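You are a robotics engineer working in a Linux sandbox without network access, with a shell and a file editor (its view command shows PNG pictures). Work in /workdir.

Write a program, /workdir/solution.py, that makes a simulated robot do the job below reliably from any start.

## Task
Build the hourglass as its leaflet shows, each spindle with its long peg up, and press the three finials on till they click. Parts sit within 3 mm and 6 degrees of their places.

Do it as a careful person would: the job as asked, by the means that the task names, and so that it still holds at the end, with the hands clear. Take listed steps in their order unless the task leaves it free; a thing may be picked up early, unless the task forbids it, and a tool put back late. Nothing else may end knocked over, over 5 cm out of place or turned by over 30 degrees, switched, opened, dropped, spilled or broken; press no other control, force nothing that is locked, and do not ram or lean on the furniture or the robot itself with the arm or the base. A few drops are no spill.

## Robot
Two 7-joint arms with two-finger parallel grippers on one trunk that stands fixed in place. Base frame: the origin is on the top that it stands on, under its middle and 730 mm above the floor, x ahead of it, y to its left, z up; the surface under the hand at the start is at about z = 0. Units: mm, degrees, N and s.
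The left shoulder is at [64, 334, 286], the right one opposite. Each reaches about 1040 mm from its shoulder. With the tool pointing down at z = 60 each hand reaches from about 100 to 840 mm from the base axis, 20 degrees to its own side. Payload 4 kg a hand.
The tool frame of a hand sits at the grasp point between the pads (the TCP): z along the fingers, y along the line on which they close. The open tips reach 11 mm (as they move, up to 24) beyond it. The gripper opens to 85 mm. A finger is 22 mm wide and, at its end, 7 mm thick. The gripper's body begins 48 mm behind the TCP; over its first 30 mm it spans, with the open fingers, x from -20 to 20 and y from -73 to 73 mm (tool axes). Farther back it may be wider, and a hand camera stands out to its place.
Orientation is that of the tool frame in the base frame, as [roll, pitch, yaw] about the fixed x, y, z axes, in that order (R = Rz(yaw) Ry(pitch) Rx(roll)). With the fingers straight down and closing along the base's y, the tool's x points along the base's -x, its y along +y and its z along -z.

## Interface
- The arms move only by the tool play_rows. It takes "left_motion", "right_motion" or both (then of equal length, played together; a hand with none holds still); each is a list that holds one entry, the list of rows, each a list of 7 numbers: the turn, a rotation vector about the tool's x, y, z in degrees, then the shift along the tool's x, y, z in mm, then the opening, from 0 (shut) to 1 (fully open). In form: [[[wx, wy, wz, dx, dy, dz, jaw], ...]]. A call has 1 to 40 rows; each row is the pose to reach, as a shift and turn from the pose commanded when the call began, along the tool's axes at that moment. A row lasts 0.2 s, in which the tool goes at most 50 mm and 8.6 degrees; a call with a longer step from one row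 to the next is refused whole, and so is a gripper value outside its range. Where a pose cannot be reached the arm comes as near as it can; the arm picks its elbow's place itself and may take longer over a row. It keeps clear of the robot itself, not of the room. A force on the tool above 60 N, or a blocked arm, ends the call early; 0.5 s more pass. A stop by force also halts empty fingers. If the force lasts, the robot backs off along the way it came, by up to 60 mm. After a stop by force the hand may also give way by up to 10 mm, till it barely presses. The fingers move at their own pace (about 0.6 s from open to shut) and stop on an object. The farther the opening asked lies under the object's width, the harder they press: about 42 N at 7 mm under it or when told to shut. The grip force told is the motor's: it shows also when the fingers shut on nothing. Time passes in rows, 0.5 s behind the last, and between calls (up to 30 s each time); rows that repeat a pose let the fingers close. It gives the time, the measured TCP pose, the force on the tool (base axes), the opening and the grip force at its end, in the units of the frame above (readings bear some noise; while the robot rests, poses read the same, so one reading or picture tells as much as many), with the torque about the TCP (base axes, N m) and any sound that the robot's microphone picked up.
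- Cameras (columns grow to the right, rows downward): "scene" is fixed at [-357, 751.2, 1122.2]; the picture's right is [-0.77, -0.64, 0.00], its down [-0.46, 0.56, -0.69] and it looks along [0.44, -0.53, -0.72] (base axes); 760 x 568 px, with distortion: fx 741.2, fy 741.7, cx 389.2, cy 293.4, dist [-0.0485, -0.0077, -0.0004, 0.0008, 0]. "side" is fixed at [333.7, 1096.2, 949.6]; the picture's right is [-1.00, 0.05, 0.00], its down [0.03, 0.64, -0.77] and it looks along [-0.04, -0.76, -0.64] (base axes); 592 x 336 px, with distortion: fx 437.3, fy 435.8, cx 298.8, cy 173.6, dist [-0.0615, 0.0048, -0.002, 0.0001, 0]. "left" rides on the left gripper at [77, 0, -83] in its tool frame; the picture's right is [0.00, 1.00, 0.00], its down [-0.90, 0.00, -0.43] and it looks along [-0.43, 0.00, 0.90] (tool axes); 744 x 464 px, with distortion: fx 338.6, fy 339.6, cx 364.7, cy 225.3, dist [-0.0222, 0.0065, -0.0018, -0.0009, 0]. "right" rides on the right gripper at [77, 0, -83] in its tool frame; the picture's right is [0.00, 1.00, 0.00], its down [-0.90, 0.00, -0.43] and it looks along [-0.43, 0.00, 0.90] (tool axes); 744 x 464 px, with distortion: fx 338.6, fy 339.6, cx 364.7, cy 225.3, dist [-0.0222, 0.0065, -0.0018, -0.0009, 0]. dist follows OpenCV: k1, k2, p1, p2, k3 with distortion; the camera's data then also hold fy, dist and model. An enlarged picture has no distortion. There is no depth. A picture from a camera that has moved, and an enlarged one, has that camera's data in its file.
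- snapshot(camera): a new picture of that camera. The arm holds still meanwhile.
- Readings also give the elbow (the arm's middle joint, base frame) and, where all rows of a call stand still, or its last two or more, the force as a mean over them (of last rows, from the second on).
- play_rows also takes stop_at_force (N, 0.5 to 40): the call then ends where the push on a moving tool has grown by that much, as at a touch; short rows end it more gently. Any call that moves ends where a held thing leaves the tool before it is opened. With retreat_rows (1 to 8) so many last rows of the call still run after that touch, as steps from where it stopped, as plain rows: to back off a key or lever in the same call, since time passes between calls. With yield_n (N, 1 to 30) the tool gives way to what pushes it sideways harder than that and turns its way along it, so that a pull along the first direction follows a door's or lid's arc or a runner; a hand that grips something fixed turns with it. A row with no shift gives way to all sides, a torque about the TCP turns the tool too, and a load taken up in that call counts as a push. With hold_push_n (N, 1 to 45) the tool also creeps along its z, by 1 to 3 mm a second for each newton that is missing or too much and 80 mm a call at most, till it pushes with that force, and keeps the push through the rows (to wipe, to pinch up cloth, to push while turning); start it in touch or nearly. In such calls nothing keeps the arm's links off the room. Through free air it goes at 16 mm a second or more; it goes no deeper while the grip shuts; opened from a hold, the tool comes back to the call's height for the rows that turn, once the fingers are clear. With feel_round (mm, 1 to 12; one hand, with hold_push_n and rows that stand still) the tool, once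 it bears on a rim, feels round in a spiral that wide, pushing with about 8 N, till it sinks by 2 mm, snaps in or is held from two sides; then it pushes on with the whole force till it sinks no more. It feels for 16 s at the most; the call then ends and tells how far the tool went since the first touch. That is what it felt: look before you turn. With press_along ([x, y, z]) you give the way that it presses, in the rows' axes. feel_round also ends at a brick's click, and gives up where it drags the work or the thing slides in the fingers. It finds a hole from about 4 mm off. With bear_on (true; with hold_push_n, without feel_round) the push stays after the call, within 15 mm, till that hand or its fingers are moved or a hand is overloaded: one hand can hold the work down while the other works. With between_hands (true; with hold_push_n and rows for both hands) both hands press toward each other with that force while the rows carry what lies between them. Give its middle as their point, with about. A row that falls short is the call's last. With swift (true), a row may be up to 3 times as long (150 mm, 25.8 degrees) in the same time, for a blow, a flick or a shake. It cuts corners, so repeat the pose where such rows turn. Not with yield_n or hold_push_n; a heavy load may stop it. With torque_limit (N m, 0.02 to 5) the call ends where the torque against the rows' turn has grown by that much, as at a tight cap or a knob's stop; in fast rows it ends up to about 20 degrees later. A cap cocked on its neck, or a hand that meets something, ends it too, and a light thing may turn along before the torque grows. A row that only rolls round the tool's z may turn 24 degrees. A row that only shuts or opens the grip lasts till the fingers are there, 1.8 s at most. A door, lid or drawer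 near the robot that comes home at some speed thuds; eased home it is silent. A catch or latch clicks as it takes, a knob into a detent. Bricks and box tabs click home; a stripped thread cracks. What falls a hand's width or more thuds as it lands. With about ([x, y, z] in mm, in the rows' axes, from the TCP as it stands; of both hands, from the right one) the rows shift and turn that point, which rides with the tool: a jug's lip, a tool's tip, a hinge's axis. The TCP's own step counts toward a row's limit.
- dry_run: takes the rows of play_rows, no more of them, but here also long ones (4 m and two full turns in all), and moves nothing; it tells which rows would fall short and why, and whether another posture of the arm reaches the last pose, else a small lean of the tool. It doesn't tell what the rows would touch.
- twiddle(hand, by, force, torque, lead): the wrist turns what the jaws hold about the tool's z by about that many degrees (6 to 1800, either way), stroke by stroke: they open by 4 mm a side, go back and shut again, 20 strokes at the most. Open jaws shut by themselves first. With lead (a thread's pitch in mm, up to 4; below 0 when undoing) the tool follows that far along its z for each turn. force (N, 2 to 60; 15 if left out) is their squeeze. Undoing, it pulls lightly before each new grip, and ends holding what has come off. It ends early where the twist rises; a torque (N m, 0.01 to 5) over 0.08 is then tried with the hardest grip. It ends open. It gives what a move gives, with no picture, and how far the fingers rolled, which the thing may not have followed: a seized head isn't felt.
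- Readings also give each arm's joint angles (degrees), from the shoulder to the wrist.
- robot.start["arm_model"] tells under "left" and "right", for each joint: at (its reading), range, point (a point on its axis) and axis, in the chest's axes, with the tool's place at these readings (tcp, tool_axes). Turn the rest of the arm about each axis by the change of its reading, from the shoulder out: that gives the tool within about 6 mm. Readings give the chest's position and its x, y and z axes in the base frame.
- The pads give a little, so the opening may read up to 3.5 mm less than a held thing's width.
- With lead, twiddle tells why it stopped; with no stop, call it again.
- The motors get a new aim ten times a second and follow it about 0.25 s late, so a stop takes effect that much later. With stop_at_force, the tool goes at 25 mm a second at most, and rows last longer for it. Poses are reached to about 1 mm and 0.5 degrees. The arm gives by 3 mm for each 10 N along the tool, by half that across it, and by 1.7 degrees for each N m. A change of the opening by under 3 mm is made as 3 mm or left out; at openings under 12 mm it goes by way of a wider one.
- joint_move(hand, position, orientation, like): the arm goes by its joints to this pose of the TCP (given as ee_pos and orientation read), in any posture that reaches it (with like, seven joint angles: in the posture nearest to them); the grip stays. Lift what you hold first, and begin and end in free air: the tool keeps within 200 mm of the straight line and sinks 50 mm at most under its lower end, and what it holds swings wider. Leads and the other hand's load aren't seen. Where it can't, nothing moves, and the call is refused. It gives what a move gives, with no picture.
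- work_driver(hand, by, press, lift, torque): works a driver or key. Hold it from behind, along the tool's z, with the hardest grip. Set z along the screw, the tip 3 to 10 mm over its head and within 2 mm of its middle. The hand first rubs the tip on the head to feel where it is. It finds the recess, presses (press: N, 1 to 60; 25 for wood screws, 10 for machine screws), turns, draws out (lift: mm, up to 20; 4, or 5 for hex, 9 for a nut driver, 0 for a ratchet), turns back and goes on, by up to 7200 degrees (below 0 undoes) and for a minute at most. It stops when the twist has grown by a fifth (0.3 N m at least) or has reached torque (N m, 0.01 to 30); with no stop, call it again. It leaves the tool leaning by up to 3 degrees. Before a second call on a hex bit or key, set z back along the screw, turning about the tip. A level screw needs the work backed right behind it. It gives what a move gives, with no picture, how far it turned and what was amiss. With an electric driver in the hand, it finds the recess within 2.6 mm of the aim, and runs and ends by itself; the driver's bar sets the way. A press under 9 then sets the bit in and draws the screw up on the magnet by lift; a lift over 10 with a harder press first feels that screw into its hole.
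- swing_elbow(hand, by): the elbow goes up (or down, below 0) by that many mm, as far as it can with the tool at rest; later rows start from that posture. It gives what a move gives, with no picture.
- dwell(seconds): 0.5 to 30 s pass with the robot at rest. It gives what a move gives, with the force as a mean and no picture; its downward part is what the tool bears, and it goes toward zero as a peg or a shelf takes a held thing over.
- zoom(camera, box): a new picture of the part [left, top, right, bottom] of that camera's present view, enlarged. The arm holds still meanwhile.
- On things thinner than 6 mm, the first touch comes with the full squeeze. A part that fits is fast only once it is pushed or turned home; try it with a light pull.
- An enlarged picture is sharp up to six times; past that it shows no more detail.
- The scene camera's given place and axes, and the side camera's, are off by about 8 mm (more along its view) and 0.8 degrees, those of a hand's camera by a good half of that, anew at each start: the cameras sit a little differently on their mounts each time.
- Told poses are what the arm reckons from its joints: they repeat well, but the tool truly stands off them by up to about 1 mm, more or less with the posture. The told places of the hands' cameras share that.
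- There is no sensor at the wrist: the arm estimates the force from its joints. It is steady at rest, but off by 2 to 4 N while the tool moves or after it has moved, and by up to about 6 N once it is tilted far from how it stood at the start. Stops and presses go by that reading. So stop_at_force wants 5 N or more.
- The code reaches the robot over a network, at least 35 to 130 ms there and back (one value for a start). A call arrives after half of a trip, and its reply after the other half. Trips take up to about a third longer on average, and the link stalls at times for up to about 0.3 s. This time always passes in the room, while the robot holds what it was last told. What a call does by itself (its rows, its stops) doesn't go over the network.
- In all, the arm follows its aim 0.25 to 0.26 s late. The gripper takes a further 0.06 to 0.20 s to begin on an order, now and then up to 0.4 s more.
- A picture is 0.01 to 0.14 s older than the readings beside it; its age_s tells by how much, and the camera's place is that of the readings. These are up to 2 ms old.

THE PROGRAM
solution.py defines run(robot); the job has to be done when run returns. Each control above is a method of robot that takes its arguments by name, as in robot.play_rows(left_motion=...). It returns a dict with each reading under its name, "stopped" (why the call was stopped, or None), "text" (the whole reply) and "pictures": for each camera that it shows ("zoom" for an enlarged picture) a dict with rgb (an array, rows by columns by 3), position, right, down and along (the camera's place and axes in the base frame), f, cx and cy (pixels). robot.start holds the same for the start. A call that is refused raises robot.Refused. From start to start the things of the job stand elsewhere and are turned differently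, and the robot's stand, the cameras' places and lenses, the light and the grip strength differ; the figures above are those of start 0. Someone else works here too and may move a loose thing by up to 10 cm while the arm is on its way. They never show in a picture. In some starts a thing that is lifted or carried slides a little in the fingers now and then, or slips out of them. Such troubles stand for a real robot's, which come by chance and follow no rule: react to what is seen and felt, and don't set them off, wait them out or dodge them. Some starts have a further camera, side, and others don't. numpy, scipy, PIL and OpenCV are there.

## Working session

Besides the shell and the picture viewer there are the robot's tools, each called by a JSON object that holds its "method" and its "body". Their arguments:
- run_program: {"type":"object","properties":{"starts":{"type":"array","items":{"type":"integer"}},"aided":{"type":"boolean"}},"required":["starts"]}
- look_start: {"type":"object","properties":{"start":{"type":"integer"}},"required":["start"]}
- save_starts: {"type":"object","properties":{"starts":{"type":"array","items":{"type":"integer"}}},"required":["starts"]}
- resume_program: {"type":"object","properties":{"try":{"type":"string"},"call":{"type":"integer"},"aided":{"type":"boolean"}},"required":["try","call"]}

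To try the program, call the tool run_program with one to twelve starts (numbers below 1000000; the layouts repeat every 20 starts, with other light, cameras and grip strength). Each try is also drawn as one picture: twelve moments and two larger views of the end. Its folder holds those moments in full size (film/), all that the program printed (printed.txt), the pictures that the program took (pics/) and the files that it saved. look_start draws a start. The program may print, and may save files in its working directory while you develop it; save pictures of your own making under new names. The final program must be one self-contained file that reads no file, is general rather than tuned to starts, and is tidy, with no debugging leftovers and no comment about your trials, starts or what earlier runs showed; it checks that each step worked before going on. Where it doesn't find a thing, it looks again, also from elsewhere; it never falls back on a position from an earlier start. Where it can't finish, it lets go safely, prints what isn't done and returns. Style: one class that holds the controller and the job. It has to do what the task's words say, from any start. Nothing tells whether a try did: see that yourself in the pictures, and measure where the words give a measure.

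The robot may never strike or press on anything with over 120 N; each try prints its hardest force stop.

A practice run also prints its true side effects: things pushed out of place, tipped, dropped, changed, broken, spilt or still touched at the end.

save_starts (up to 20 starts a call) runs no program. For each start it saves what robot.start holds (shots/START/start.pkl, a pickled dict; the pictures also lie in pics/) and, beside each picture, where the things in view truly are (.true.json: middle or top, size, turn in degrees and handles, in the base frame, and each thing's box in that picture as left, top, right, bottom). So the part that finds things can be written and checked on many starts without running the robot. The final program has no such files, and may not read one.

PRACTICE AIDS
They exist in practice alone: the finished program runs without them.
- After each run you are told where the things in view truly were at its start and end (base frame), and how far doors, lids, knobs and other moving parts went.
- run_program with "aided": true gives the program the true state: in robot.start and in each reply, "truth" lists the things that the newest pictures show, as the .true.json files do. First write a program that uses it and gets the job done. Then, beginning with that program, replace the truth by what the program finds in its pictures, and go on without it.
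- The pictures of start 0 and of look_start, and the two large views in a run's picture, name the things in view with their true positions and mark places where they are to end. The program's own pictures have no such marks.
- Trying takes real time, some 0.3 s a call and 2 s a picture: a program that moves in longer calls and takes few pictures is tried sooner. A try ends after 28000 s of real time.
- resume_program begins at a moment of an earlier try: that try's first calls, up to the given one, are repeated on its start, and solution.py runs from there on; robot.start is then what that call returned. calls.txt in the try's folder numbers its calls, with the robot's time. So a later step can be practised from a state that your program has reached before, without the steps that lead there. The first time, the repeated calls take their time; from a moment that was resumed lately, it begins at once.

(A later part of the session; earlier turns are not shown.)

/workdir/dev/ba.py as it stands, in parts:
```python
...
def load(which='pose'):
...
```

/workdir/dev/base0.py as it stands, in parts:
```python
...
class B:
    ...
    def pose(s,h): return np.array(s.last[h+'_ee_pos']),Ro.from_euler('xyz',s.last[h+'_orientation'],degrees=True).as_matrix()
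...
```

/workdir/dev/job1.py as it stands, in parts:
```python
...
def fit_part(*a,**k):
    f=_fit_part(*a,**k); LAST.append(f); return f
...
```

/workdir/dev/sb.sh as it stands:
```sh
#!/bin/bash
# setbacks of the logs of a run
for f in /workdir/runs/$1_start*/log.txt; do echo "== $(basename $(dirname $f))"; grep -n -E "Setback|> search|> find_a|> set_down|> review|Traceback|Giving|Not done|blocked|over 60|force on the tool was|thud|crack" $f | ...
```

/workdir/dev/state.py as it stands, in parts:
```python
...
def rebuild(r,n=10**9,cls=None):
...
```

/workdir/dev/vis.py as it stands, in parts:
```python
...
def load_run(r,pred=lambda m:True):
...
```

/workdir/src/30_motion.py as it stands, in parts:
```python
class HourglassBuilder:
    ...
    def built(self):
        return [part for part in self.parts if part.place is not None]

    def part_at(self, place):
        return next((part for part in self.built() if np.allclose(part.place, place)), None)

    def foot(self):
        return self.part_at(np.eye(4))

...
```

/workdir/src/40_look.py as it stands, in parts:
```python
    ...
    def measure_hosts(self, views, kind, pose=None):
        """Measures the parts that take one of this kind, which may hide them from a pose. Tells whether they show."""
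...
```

```bash
cd /workdir && dev/sb.sh 024 | grep -v "^==" -B1 | cut -c1-140; grep -n -A14 "LOAD finial" runs/024_start74/log.txt | grep -v "^--" | sed 's/stopped in row.*/STOP/' | cut -c1-130 | grep -v "jl\|jr\|> park"
```

```text
== 024_start74
290:Setback: neither hand can get at the top.
296:> review 
301:Setback: neither hand can get at the top.
387:Setback: the finial is not seen in its place.
389:> search finial
--
== 024_start81
312:Setback: the right hand has missed the top.
314:> search top
--
== 024_start84
351:Setback: the right hand has missed the finial.
353:> search finial
447:Setback: the finial has slipped out of the left hand.
449:> search finial
347:   LOAD finial share 0.84 best 0.84 n 156 moved [-0.5  -0.42  0.09] 0.4 untold
348-   HOSTS finial True share 0.56/0.56 n 654 fits 1 moved [ 0.49 -0.62 -0.02] -0.2 untold
349-  #323 pr t724 438.5 -543.9 219.7 F -1.1 -0.4 0.6 w 22.1 (4s)
350-  #324 pr t725 437.9 -544.5 219.6 F -0.7 -0.7 0.2 w 22.1 (1s)
351-  #325 pr t727 439.0 -543.9 205.2 F 0.5 -2.3 -0.1 w 22.1 (7s) heard: snap STOP
352-   lowered, left [0.6  0.23 0.46]
353-  #326 pr t728 439.0 -544.0 205.2 F 0.6 -2.1 0.8 w 33.6 (3s)
354-  #327 pr t730 438.7 -543.8 281.3 F 1.8 -3.1 0.5 w 33.6 (2s)
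355-> fetch finial
356-> take right finial 20
360-  #331 pr t741 238.7 -429.3 102.6 F 0.3 -0.7 1.3 w 39.7 (1s)
361-   PART finial shares 0.63 0.63 moved [-0.42 -1.09  0.  ] untold
374:   LOAD finial share 0.77 best 0.77 n 151 moved [-0.49 -0.51  0.83] 2.0 untold
375-   HOSTS finial True share 0.67/0.67 n 455 fits 1 moved [-1.38 -0.32  0.16] -0.3 untold
376-  #345 pr t760 362.2 -533.7 222.3 F -0.8 -2.6 2.3 w 21.6 (4s)
377-  #346 pr t760 361.6 -532.9 221.2 F -0.1 -3.2 2.2 w 21.6 (1s)
378-  #347 pr t762 362.3 -532.6 207.4 F -1.5 -1.7 3.9 w 21.6 (6s) STOP
379-   lowered, left [0.77 0.58 0.74]
380-  #348 pr t764 362.8 -532.9 207.1 F -1.2 -1.1 15.5 w 21.6 (6s)
381-  #349 pr t766 363.7 -533.3 203.6 F -2.4 -1.0 23.8 w 21.2 (10s)
382-  #350 pr t766 362.5 -533.1 203.8 F -0.7 -1.6 10.4 w 21.2 (4s)
383-  #351 pr t768 362.6 -533.2 203.9 F -0.7 -1.3 0.8 w 33.6 (5s)
384-  #352 pr t770 362.1 -533.2 275.2 F -0.2 -1.1 -0.3 w 33.6 (2s)
385-   HOSTS finial True share 0.63/0.63 n 471 fits 1 moved [ 0.46  0.32 -0.13] -0.7 untold
386-   PLACED finial False share 0.80 n 147 tilt 0.5 untold
387-Setback: the finial is not seen in its place.
388-> fetch finial
435:   LOAD finial share 0.79 best 0.79 n 158 moved [-0.36 -0.43  0.77] 0.7 untold
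436-   HOSTS finial True share 0.67/0.67 n 708 fits 1 moved [-0.36 -0.49 -0.5 ] 0.4 untold
437-  #393 pr t844 386.5 -608.8 221.8 F 1.4 2.8 1.8 w 22.1 (4s)
438-  #394 pr t845 387.3 -607.9 221.9 F 1.5 2.2 1.7 w 22.1 (1s)
439-  #395 pr t847 387.4 -607.7 207.7 F 1.5 0.5 2.4 w 22.1 (8s) STOP
440-   lowered, left [0.37 0.4  0.87]
441-  #396 pr t849 388.1 -608.4 207.3 F 0.3 1.1 15.1 w 22.1 (6s)
442-  #397 pr t850 387.8 -609.2 203.5 F 2.1 0.3 24.1 w 21.2 (7s) heard: snap
443-  #398 pr t851 387.3 -608.9 203.6 F 3.3 -0.4 12.9 w 21.2 (4s)
444-  #399 pr t854 387.3 -608.8 204.3 F 2.0 -0.3 2.0 w 33.6 (7s) heard: pop
445-  #400 pr t855 387.1 -607.9 273.3 F 0.3 0.0 0.5 w 33.6 (2s)
448-The hourglass is built.
449-{'play_rows': 486, 'joint_move': 507, 'snapshot': 77, 'zoom': 78}
```

```bash
cd /workdir && python - <<'E'
import pickle,glob,numpy as np,re
for r in sorted(glob.glob('runs/01[78]*/')):
    meta=pickle.load(open(r+'meta.pkl','rb')); seen={}
    for m in meta:
        for t in m['truth'] or []:
            c=t['centre']
            if t['name']=='acorn finial' and 186<c[2]<197 and not (m['load'] and m['load'][0]=='finial' and np.linalg.norm(m['tool'][:2,3]-c[:2])<30 and c[2]>195):
                k=next((k for k in seen if np.hypot(k[0]-c[0],k[1]-c[1])<10),(c[0],c[1])); v=seen.setdefault(k,[])
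                if not v or v[-1]!=c[2]: v.append(c[2])
    print(r[5:-1],list(seen.values()),open(r+'log.txt').read().count('> press_home'))
E
```

```text
017_start40 [[192.0, 191.0], [191.0]] 1
017_start41 [[191.0], [191.0], [192.0]] 1
017_start42 [[191.0], [191.0]] 0
017_start43 [[191.0], [191.0]] 0
017_start44 [[192.0, 191.0], [191.0]] 1
017_start45 [[191.0], [191.0]] 0
017_start46 [[191.0], [191.0]] 0
017_start47 [[191.0], [191.0]] 0
017_start48 [] 0
017_start49 [[191.0], [192.0, 191.0]] 1
017_start50 [[191.0], [191.0]] 0
017_start51 [[191.0], [191.0]] 0
018_start28 [[191.0], [192.0, 191.0], [192.0]] 2
018_start31 [[191.0], [191.0]] 0
018_start48 [[191.0], [191.0]] 0
018_start52 [[191.0], [191.0]] 0
018_start53 [] 0
018_start54 [[192.0, 191.0], [191.0], [192.0]] 2
018_start55 [[192.0, 191.0], [192.0, 191.0], [192.0]] 3
018_start56 [[191.0], [192.0, 191.0]] 1
018_start57 [[191.0], [191.0]] 0
018_start58 [[192.0, 191.0], [191.0]] 1
018_start59 [[191.0], [191.0]] 0
018_start60 [[191.0], [191.0]] 0
```

```bash
cd /workdir && cat runs/0*/log.txt | grep -o "heard: [a-z, ]*" | sed 's/ stopped.*//; s/ the .*//' | sort | uniq -c; grep -B5 -A1 "heard: pop" runs/0*/log.txt | sed 's/stopped in row.*/STOP/; s/runs.//; s/.log.txt//' | cut -c1-130
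```

```text
      2 heard: pop
    207 heard: snap
      6 heard: thud
022_start71-  #490 pl t1143 654.8 37.6 206.6 F -2.2 0.0 10.3 w 21.6 (5s)
022_start71-   lowered, left [ 1.87 -0.75  0.72]
022_start71-  #491 pl t1145 655.2 37.1 206.4 F -2.3 0.2 15.0 w 21.6 (4s)
022_start71-  #492 pl t1146 656.3 36.6 203.5 F -2.0 -0.1 23.4 w 21.1 (5s) heard: snap
022_start71-  #493 pl t1147 656.0 36.8 203.6 F -2.2 -0.5 16.7 w 21.1 (3s)
022_start71:  #494 pl t1149 655.3 36.8 203.8 F -2.5 0.3 0.6 w 33.6 (5s) heard: pop
022_start71-  #495 pl t1151 654.7 38.6 265.5 F -1.5 0.5 -0.5 w 33.6 (1s)
--
024_start74-  #395 pr t847 387.4 -607.7 207.7 F 1.5 0.5 2.4 w 22.1 (8s) STOP
024_start74-   lowered, left [0.37 0.4  0.87]
024_start74-  #396 pr t849 388.1 -608.4 207.3 F 0.3 1.1 15.1 w 22.1 (6s)
024_start74-  #397 pr t850 387.8 -609.2 203.5 F 2.1 0.3 24.1 w 21.2 (7s) heard: snap
024_start74-  #398 pr t851 387.3 -608.9 203.6 F 3.3 -0.4 12.9 w 21.2 (4s)
024_start74:  #399 pr t854 387.3 -608.8 204.3 F 2.0 -0.3 2.0 w 33.6 (7s) heard: pop
024_start74-  #400 pr t855 387.1 -607.9 273.3 F 0.3 0.0 0.5 w 33.6 (2s)
```

```bash
cd /workdir && python - <<'E'
import glob,re,collections
C=collections.Counter(); rows=[]
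for f in sorted(glob.glob('runs/01[5-8]*/log.txt')+glob.glob('runs/02[24]*/log.txt')):
    ctx=None; kind=None; prev=None
    for l in open(f):
        if l.startswith('> ') and not l.startswith('> park'): ctx=l.split()[1]
        if 'LOAD' in l: kind=l.split()[1]
        m=re.match(r'  #\d+ p. t\d+ (\S+) (\S+) (\S+) F (\S+) (\S+) (\S+) w (\S+)',l)
        if m:
            z,F,w=float(m[3]),float(m[6]),float(m[7])
            if 'snap' in l: C[ctx,'lower' if 'stopped' in l or F<10 else round(F/5)*5, 'slid' if ctx=='insert' and F>10 and prev-z>2.2 else '']+=1
            prev=z
for k in sorted(C,key=str): print(k,C[k])
E
```

```text
('insert', 'lower', '') 60
('insert', 10, 'slid') 1
('insert', 15, '') 30
('insert', 15, 'slid') 1
('insert', 20, 'slid') 2
('insert', 25, '') 5
('insert', 25, 'slid') 24
('press_home', 'lower', '') 2
('press_home', 15, '') 6
('press_home', 25, '') 39
```

```bash
cd /workdir && sed -n 288,312p runs/024_start74/log.txt | cut -c1-150; sed -n 386,410p runs/024_start74/log.txt | cut -c1-150; python - <<'E'
import sys; sys.path[:0]=['dev']
from state import *
for r in ['024_start74']:
    vs=load_run('runs/'+r,lambda m:m['tag']=='insert' and m['n']==353)
    v=vs[0]; B=rebuild(r,353); place=min((pl for k,pl in S.LEAFLET if k=='finial' and not B.part_at(pl)),key=lambda pl:np.linalg.norm((B.foot().pose@pl)[:2,3]-[362,-533]))
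    B.measure_hosts([v],'finial',B.foot().pose@place); pose=B.foot().pose@place
    fit=S.fit_part([v],'finial',pose,(.5,.5,3,2,2,1e-3),[(p.kind,p.pose) for p in B.built()],2); print(fit.share,fit.pose[:3,3]-pose[:3,3])
E
```

```text
   PLACED spindle True share 0.72 n 544 tilt 0.3 untold
> fetch top
Setback: neither hand can get at the top.
> fetch top
Setback: neither hand can get at the top.
> fetch top
Setback: neither hand can get at the top.
> fetch top
> review 
  #279 jr t618 239.1 -640.1 320.6 F 3.8 0.9 -3.7 w 29.6 (30s)
  #280 pr t619 239.8 -640.7 320.2 F 3.1 1.0 -3.6 w 85.3 (2s)
  #282 pr t621 285.0 -640.1 320.2 F -0.9 1.1 -0.8 w 85.3 (1s)
  #284 pr t622 283.8 -597.6 309.0 F 1.4 -0.9 0.3 w 85.3 (1s)
Setback: neither hand can get at the top.
> fetch top
> take right top 16
  #286 jr t632 284.1 -844.6 117.0 F 1.6 0.8 0.4 w 85.3 (8s)
  #287 pr t633 284.4 -844.6 117.2 F 1.7 0.8 0.4 w 46.0 (1s)
   PART top shares 0.65 0.65 moved [-0.47  2.57  0.  ] untold
  #289 pr t634 285.1 -841.9 117.0 F 0.7 -0.6 1.2 w 46.0 (1s)
  #290 pr t637 283.9 -842.1 67.5 F 2.6 -1.7 1.1 w 46.0 (3s)
  #291 pr t638 284.2 -842.0 67.5 F 2.6 -1.6 1.0 w 46.0 (1s)
  #292 pr t640 284.4 -841.5 41.4 F 1.0 -0.6 1.3 w 46.0 (3s)
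   lowered, left [ 0.07  0.44 -0.9 ]
  #293 pr t642 284.4 -841.2 42.7 F 0.3 -0.7 -0.4 w 27.9 (3s)
   PLACED finial False share 0.80 n 147 tilt 0.5 untold
Setback: the finial is not seen in its place.
> fetch finial
> search finial
> park left
  #354 jl t775 329.8 430.5 400.4 F 2.4 0.7 -2.1 w 40.3 (6s)
> park right
  #355 jr t778 239.7 -429.6 400.5 F 2.2 -1.9 -2.2 w 33.6 (3s)
  #356 jr t785 338.7 -463.9 298.8 F 0.2 -0.6 1.6 w 33.6 (8s)
  #357 pr t787 338.9 -464.1 298.8 F 0.2 -0.7 1.3 w 85.3 (1s)
  #359 pr t788 316.5 -430.3 282.2 F 1.4 -0.1 1.0 w 85.3 (1s)
  #361 pr t789 277.6 -445.7 299.2 F 3.0 2.5 -1.5 w 85.3 (1s)
   HOSTS finial True share 0.55/0.55 n 3437 fits 1 moved [1.53 0.34 1.03] 0.5 untold
   PLACED finial True share 0.59 n 486 tilt 0.8 untold
   noted finial 21 [ 361.32 -530.77  191.54] untold
> press_home finial 21
  #363 pr t795 277.8 -445.9 299.1 F 2.9 2.2 -1.2 w 0.0 (6s)
  #364 jr t797 361.6 -531.3 272.8 F 0.1 0.6 0.1 w 0.0 (3s)
   HOSTS finial True share 0.74/0.74 n 470 fits 1 moved [-1.37 -0.45 -0.53] -0.6 untold
  #366 pr t800 360.7 -530.5 242.4 F 1.5 -0.8 1.5 w 0.0 (3s)
  #367 pr t801 360.6 -530.5 242.3 F 1.8 -1.2 1.5 w 0.0 (1s)
  #368 pr t803 361.6 -532.1 228.5 F 0.9 0.9 0.6 w 0.0 (5s) stopped in row 7 (right hand): the force on the tool changed by as much as was asked; the c
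   lowered, left [ 0.81 -1.24  1.11]
  #369 pr t804 362.8 -532.8 228.0 F 0.1 1.8 15.3 w 0.0 (6s)
  #370 pr t806 362.5 -532.6 226.9 F 0.4 1.6 25.3 w 0.0 (6s) heard: snap
0.7972640133689327 [-0.11 -0.24  3.58]
```

```bash
cd /workdir && ls src dev && wc -l src/*.py && cat src/30_motion.py
```

```text
dev:
S_.py
ba.py
ba2.py
ba3.py
base0.py
build.sh
cl.py
col.py
coll1.py
coll2.py
dt1.py
ed.py
fake.py
geo.py
harness.py
job0.py
job1.py
job2.py
kin.py
lay.py
m1.py
m2.py
m3.py
mont.py
pf1.py
r1.py
reg.py
resume.py
sb.sh
scans.py
show.py
sim.py
sol_013.py
src_015
src_016
src_017
src_018
src_020
src_021
st1.py
st2.py
st3.py
state.py
summ.py
t1.py
t10.py
t11.py
t12.py
t13.py
t14.py
t15.py
t16.py
t17.py
t18.py
t19.py
t2.py
t20.py
t21.py
t22.py
t23.py
t24.py
t25.py
t26.py
t27.py
t28.py
t3.py
t30.py
t31.py
t32.py
t32b.py
t33.py
t4.py
t5.py
t6.py
t7.py
t8.py
t9.py
t_kin.py
vis.py

src:
10_head.py
15_shapes.py
20_vision.py
22_fit.py
30_motion.py
40_look.py
50_job.py
90_run.py
  312 src/10_head.py
  122 src/15_shapes.py
  175 src/20_vision.py
  133 src/22_fit.py
  328 src/30_motion.py
  375 src/40_look.py
  328 src/50_job.py
   10 src/90_run.py
 1783 total

class HourglassBuilder:
    """Finds the parts, moves the arms and puts the hourglass together.

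    A move or a check that fails raises RuntimeError; the step is then taken up again from where things stand.
    """

    def __init__(self, robot):
        self.robot = robot
        self.state = dict(robot.start)
        chest = np.array(self.state['chest position'])
        self.arms = {hand: arm_from_model(self.state['arm_model'][hand], chest) for hand in HANDS}
        self.jaw = dict.fromkeys(HANDS, JAW_SPAN)
        self.load = dict.fromkeys(HANDS)
        self.parts, self.serial = [], itertools.count(1)
        self.last_seen, self.clicks, self.setbacks, self.vain_searches, self.foot_confirmed = {}, 0, 0, 0, False
        self.cradle, self.bumps, self.cloud, self.clutter = [], [], np.zeros((0, 3)), None
        self.ground, (self.walls, self.sills, self.farthest) = 0, np.zeros((3, len(HEADINGS)))
        pictures = robot.start['pictures']
        self.mount = {hand: np.linalg.inv(self.tool(hand)) @ camera_pose(pictures[hand]) for hand in HANDS}
        self.correction = {}
        self.random = np.random.default_rng(0)

    # ------------------------------------------------------------------------------------ readings

    def call(self, control, **arguments):
        """Calls a control of the robot, keeps its readings, and notices clicks and lost parts."""
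        reply = getattr(self.robot, control)(**arguments)
        self.state.update(reply)
        self.clicks += bool(re.search('heard:.*(snap|click)', reply['text']))
        for hand, load in self.load.items():
            if load and (self.width(hand) < 4 or f'({hand} hand): the held thing left' in (reply['stopped'] or '')):
                self.load[hand], load.part.pose = None, self.tool(hand) @ load.pose
                self.strike_off(load.part)
                raise RuntimeError(f'the {load.kind} has slipped out of the {hand} hand')
        return reply

    def tool(self, hand):
        rotation = Rotation.from_euler('xyz', self.state[hand + '_orientation'], degrees=True).as_matrix()
        return pose_of(self.state[hand + '_ee_pos'], rotation)

    def posture(self, hand):
        return np.array(self.state[hand + '_joint angles'])

    def width(self, hand):
        return self.state[hand + '_width']

    # --------------------------------------------------------------------------------- bookkeeping

    def note(self, kind, pose):
        """Enters a part. It gets a place when it is built in."""
        name = f'{kind} {next(self.serial)}'
        part = SimpleNamespace(kind=kind, name=name, pose=pose, place=None, stray=False, clicked=False)
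        self.parts.append(part)
        if kind == 'foot':
            part.place = np.eye(4)
        if kind == 'spindle' and abs(pose[2, 3] - CRADLE_HEIGHT) < 1e-3:
            self.cradle.append(block('cradle', [-25, -68, 0], [25, 68, 17],
                                     pose_of(pose[:3, 3] * [1, 1, 0], axes_from(UP, np.cross(pose[:3, 2], UP)))))
        return part

    def strike_off(self, part):
        self.parts = [other for other in self.parts if other is not part]
        self.last_seen[part.kind] = centre_of(part.kind, part.pose)

    def missing(self):
        return [kind for kind, count in COUNTS.items() if sum(part.kind == kind for part in self.parts) < count]

    def built(self):
        return [part for part in self.parts if part.place is not None]

    def part_at(self, place):
        return next((part for part in self.built() if np.allclose(part.place, place)), None)

    def foot(self):
        return self.part_at(np.eye(4))

    def move_assembly(self, pose):
        for part in self.built():
            part.pose = pose @ part.place

    # ------------------------------------------------------------------------------- keeping clear

    def distance_to_walls(self, points):
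        """How far points lie inside the room, as far as that is known along each heading."""
        reach, heights = points[..., :2] @ HEADINGS.T, points[..., 2]
        beside, over = (self.sills - reach).min(-1), np.maximum(SILL_LOW - heights, heights - SILL_HIGH)
        return np.minimum((self.walls - reach).min(-1), np.hypot(np.maximum(beside, 0), np.maximum(over, 0)))

    def trunk(self):
        """The parts of the robot that don't move: the camera stand and the base of each arm."""
        pole = pose_of([10, 0, 85], turn([0, -14, 0]))
        solids = [cylinder('stand', np.eye(4), 50, 0, 70), block('stand', [-105, -28, 55], [86, 28, 102]),
                  cylinder('stand', pole, 26, 0, 650), cylinder('stand', pole, 110, 650, 950)]
        for hand, arm in self.arms.items():
            solids += [cylinder(hand, pose_of(arm.shoulder), *bulk) for bulk in ((50, -286, -70), (64, -70, 50))]
        return solids

    def solids(self):
        """Everything that stands still, as cylinders and blocks."""
        held = [load.part.name for load in self.load.values() if load]
        parts = [cylinder(part.name, part.pose, *bulk) for part in self.parts if part.name not in held
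                 for bulk in BULK[part.kind]]
        table = block('table', [-2000, -2000, -100], [2000, 2000, self.ground])
        return [table] + self.trunk() + parts + self.cradle + self.bumps

    def room_at(self, spots, part):
        """How far spots lie from the walls and from all that stands on the table, other than this part."""
        gaps = [distance_to_solid(spots, solid) for solid in self.solids()[1:] if solid[0] != part.name]
        if self.clutter:
            gaps.append(self.clutter.query(spots)[0])
        return np.min(gaps + [self.distance_to_walls(spots)], 0)

    def balls(self, hand, postures, opening, load):
        """The moving part of an arm as balls: centres, radii, and which of them are finger tips or the held part."""
        tools, places, _ = forward(self.arms[hand], postures)
        shoulder, elbow, wrist = places[:, 1, None], places[:, 3, None], places[:, 5, None]
        links = np.concatenate([shoulder + (elbow - shoulder) * np.linspace(0.3, 1, 6)[:, None],
                                elbow + (wrist - elbow) * np.linspace(0.2, 1, 5)[:, None]], 1)
        local, tips = hand_balls(opening or (GRIP[load.kind][0] if load else 0), load)
        centres = np.concatenate([links, local[:, :3] @ tools[:, :3, :3].transpose(0, 2, 1) + tools[:, None, :3, 3]], 1)
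        radii = np.r_[50, 50, 50, 52, 56, 58, 54, 48, 44, 48, 52, local[:, 3]]
        return centres, radii, np.r_[np.zeros(links.shape[1], bool), tips]

    def arm_now(self, hand):
        centres, radii, _ = self.balls(hand, self.posture(hand), self.jaw[hand], self.load[hand])
        return centres[0], radii

    def clearance(self, hand, postures, opening, load, touch=(), other=None):
        """The least gap for each posture. Tips may touch the things named; other: balls of the other arm."""
        centres, radii, tips = self.balls(hand, postures, opening, load)
        least = (self.distance_to_walls(centres) - radii).min(1)
        for solid in self.solids():
            if not (load and solid[0] == load.part.name):
                some = ~tips if solid[0] in touch else slice(8 if solid[0] == hand else 0, None)
                least = np.minimum(least, (distance_to_solid(centres[:, some], solid) - radii[some]).min(1))
        if self.clutter:
            least = np.minimum(least, (self.clutter.query(centres, distance_upper_bound=120)[0] - radii).min(1) - 8)
        own = np.linalg.norm(centres[:, 12:, None] - centres[:, None, :3], axis=3) - radii[12:, None] - radii[:3]
        least = np.minimum(least, own.min((1, 2)) - 25)
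        if other is not None:
            least = np.minimum(least, gaps_to_balls(centres, radii, *other))
        return least

    # ------------------------------------------------------------------------------------ planning

    def plan(self, hand, strokes, opening, load=None, touch=(), costs=0.0, other=None, least=3.0):
        """Chooses among strokes, each a list of tool poses, and finds the postures for it.

        Returns None if no stroke is both within reach and clear. After setbacks it tries other and tighter ones.
        """
        if not len(strokes):
            return None
        arm, strokes, daring = self.arms[hand], np.array(strokes), min(self.setbacks, 6)
        least, costs = least - daring, costs + self.random.uniform(0, 15 * daring, len(strokes))
        postures, index = rough_postures(arm, strokes[:, -1])
        keep = joint_room(arm, postures).min(1) > -5
        postures, index = postures[keep], index[keep]
        track, cost = np.zeros((len(index), 0, 7)), costs[index]
        for step in reversed(range(strokes.shape[1])):
            if not len(index):
                return None
            postures, arrived = follow(arm, postures, strokes[index, step])
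            track = np.concatenate([postures[:, None], track], 1)
            keep = arrived & (joint_room(arm, postures) > [8, 5, 8, 3, 8, 5, 8]).all(1)
            postures, index, track, cost = postures[keep], index[keep], track[keep], cost[keep]
        if not len(index):
            return None
        cost = cost + np.max([awkwardness(arm, track[:, step]) for step in range(track.shape[1])], 0)
        cost += np.abs(track[:, 0] - self.posture(hand)) @ [0.12, 0.12, 0.12, 0.05, 0.08, 0.08, 0.04]
        cost += np.maximum(620 - forward(arm, track[:, -1])[1][:, 3, 2], 0) / 8
        best = None
        for batch in np.array_split(np.argsort(cost), 1 + len(cost) // 150):
            if best and best.cost < cost[batch[0]]:
                break
            gaps = self.clearance(hand, track[batch].reshape(-1, 7), opening, load, touch, other)
            gaps = gaps.reshape(len(batch), -1)
            total = cost[batch] + 2.5 * np.maximum(30 - gaps.min(1), 0) + 2 * np.maximum(30 - gaps[:, 0], 0)
            total[(gaps.min(1) < least) | (gaps[:, 0] < least + 6)] = np.inf
            pick = np.argmin(total)
            if total[pick] < (best.cost if best else np.inf):
                chosen = batch[pick]
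                best = SimpleNamespace(hand=hand, cost=total[pick], poses=strokes[index[chosen]], track=track[chosen],
                                       opening=opening, load=load)
        return best

    def detours(self, hand, start, goal, trees):
        """Stacks of postures to go round by: right above the way, then ever farther off it and off the ways found."""
        arm = self.arms[hand]
        line = np.tile(np.linspace(start, goal, 5), (5, 1))
        raised = forward(arm, line)[0]
        raised[:, 2, 3] += np.repeat([30, 60, 100, 150, 220], 5)
        postures, arrived = follow(arm, line, raised, 8)
        yield postures[arrived]
        for spread in (8, 15, 25, 40, 60):
            yield start + (goal - start) * self.random.uniform(0, 1, (120, 1)) + self.random.normal(0, spread, (120, 7))
            reached = [way[-1] for way in min(trees, key=len)]
            yield self.random.choice(reached, 120) + self.random.normal(0, spread / 2, (120, 7))

    def route(self, hand, goal, margin):
        """Postures that lead to the goal along clear straight lines in joint space, or None."""
        arm, start, other = self.arms[hand], self.posture(hand), self.arm_now(OTHER[hand])

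        def gaps(postures):
            return self.clearance(hand, postures, self.jaw[hand], self.load[hand], other=other)

        ends = np.array([start, goal])
        at_ends = gaps(ends)

        def clear(a, b):
            line = np.linspace(a, b, 2 + int(np.abs(b - a) @ [1, 1, 0.8, 0.8, 0.5, 0.5, 0.2] / 3))
            wanted = np.minimum(margin, (at_ends - 3 + np.abs(line[:, None] - ends).max(2) * margin / 50).min(1))
            return all((gaps(line[some]) >= wanted[some]).all() for some in (slice(None, None, 6), slice(None)))

        def length(*way):
            return np.linalg.norm(np.diff(way, axis=0) * [1, 1, 1, 1, 0.7, 0.7, 0.3], axis=1).sum()

        def reach(tree, via):
            nearest = sorted(tree[1:], key=lambda way: length(way[-1], via))[:2]
            return next((way + [via] for way in tree[:1] + nearest if clear(way[-1], via)), None)

        if clear(start, goal):
            return [goal]
        trees = [[start]], [[goal]]
        for vias in self.detours(hand, start, goal, trees):
            vias = vias[joint_room(arm, vias).min(1) > 6]
            vias = vias[gaps(vias) > margin + 5] if len(vias) else vias
            for via in sorted(vias, key=lambda via: length(start, via, goal))[:25]:
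                leaving, arriving = (reach(tree, via) for tree in trees)
                if leaving and arriving:
                    return leaving[1:] + arriving[-2::-1]
                for tree, way in zip(trees, (leaving, arriving)):
                    tree += [way] if way else []
        return None

    # -------------------------------------------------------------------------------------- moving

    def joint_move(self, hand, posture):
        tool = forward(self.arms[hand], posture)[0][0]
        angles = Rotation.from_matrix(tool[:3, :3]).as_euler('xyz', degrees=True)
        return self.call('joint_move', hand=hand, position=tool[:3, 3].tolist(), orientation=angles.tolist(),
                         like=posture.tolist())

    def hop(self, hand, goal, depth=0):
        """A straight move in joint space, in pieces so short that the tool hardly leaves its chord."""
        start = self.posture(hand)
        places = forward(self.arms[hand], np.linspace(start, goal, 11))[0][:, :3, 3]
        bulge = np.linalg.norm(places - np.linspace(places[0], places[-1], 11), axis=1).max()
        if depth > 3 or (bulge < 90 and places[:, 2].min() > places[[0, -1], 2].min() - 30):
            with contextlib.suppress(self.robot.Refused):
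                if self.joint_move(hand, goal)['stopped']:
                    self.back_off(hand, start)
                return
            if depth > 2:
                raise RuntimeError(f'the {hand} arm refuses its way')
        self.hop(hand, (start + goal) / 2, depth + 1)
        self.hop(hand, goal, depth + 1)

    def back_off(self, hand, posture):
        """Takes a blocked arm back the way it came. What it met high up is a fixture, to keep clear of."""
        if self.tool(hand)[2, 3] > 300:
            self.bumps.append(cylinder('bump', self.tool(hand), 60, -130, 20))
        with contextlib.suppress(self.robot.Refused):
            self.joint_move(hand, posture)
        raise RuntimeError(f'the {hand} arm was blocked')

    def swept_by(self, plan):
        centres, radii, _ = self.balls(plan.hand, plan.track, plan.opening, plan.load)
        return centres.reshape(-1, 3), np.tile(radii, len(centres))

    def in_the_way(self, plan):
        """Whether the other arm stands in the way of a planned stroke."""
        centres, radii = self.arm_now(OTHER[plan.hand])
        return gaps_to_balls(centres[None], radii, *self.swept_by(plan))[0] < 45

    def park(self, hand, keep_off=None):
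        """Raises an arm to a resting place on its own side."""
        sideways = np.sign(self.arms[hand].shoulder[1]) * np.array([100, 200, 300, 430, 580])
        spots = list(itertools.product((150, 240, 330, 440), sideways, (400, 520, 640)))
        poses = [[pose_of(spot, axes_from(-UP, x))] for spot in spots for x in ([1, 0, 0], [0, 1, 0], [0, -1, 0])]
        costs = np.repeat([abs(abs(y) - 430) / 10 for _, y, _ in spots], 3)
        other = self.arm_now(OTHER[hand])
        if keep_off is not None:
            other = np.r_[other[0], keep_off[0]], np.r_[other[1], keep_off[1] + 25]
        plan = self.plan(hand, poses, self.jaw[hand], self.load[hand], costs=costs, other=other, least=10)
        if not plan:
            raise RuntimeError(f'there is no resting place for the {hand} arm')
        self.travel(plan, make_room=False)

    def travel(self, plan, make_room=True):
        """Brings an arm to the start of a planned stroke; the other arm makes room."""
        hand = plan.hand
        if make_room and self.in_the_way(plan):
            self.park(OTHER[hand], self.swept_by(plan))
        way = self.route(hand, plan.track[0], 25)
        if not way and make_room:
            sweep = np.r_[np.linspace(self.posture(hand), plan.track[0], 6), plan.track]
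            self.park(OTHER[hand], self.swept_by(SimpleNamespace(**vars(plan) | {'track': sweep})))
            way = self.route(hand, plan.track[0], 25)
        way = way or self.route(hand, plan.track[0], 12)
        if not way:
            raise RuntimeError(f'there is no clear way for the {hand} arm')
        for posture in way:
            self.hop(hand, posture)

    def slide(self, hand, goal=None, pace=30.0, opening=None, wait=0, **options):
        """Moves the tool along a straight line, by pace mm a row, and sets the fingers."""
        if opening is not None:
            self.jaw[hand] = opening
        shift, twist = np.zeros((2, 3)) if goal is None else gap_between(self.tool(hand), goal)
        count = int(np.clip(np.ceil(max(np.linalg.norm(shift) / pace, np.linalg.norm(twist) / 6)), 1, 40 - wait))
        shares = np.minimum(np.arange(1, count + wait + 1) / count, 1)
        rows = [[*(twist * share).tolist(), *(shift * share).tolist(), self.jaw[hand] / JAW_SPAN] for share in shares]
        return self.call('play_rows', **{hand + '_motion': [rows]}, **options)

    def rise(self, hand, by):
        self.slide(hand, shifted(self.tool(hand), UP * by), pace=15)

    def lower(self, hand, goal, above, beyond=0.0):
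        """Lines the tool up above a goal and lowers it till it is there or touches. Returns the height left."""
        for height, pace in ((above, 5), (above, 5), (-beyond, 3)):
            if self.slide(hand, shifted(goal, UP * height), pace, stop_at_force=10)['stopped']:
                break
        return self.tool(hand)[2, 3] - goal[2, 3]

    def bear_down(self, hand, push, goal=None, **options):
        down = self.tool(hand)[:3, :3].T @ -UP
        self.slide(hand, goal, wait=4, hold_push_n=push, press_along=down.tolist(), **options)
```

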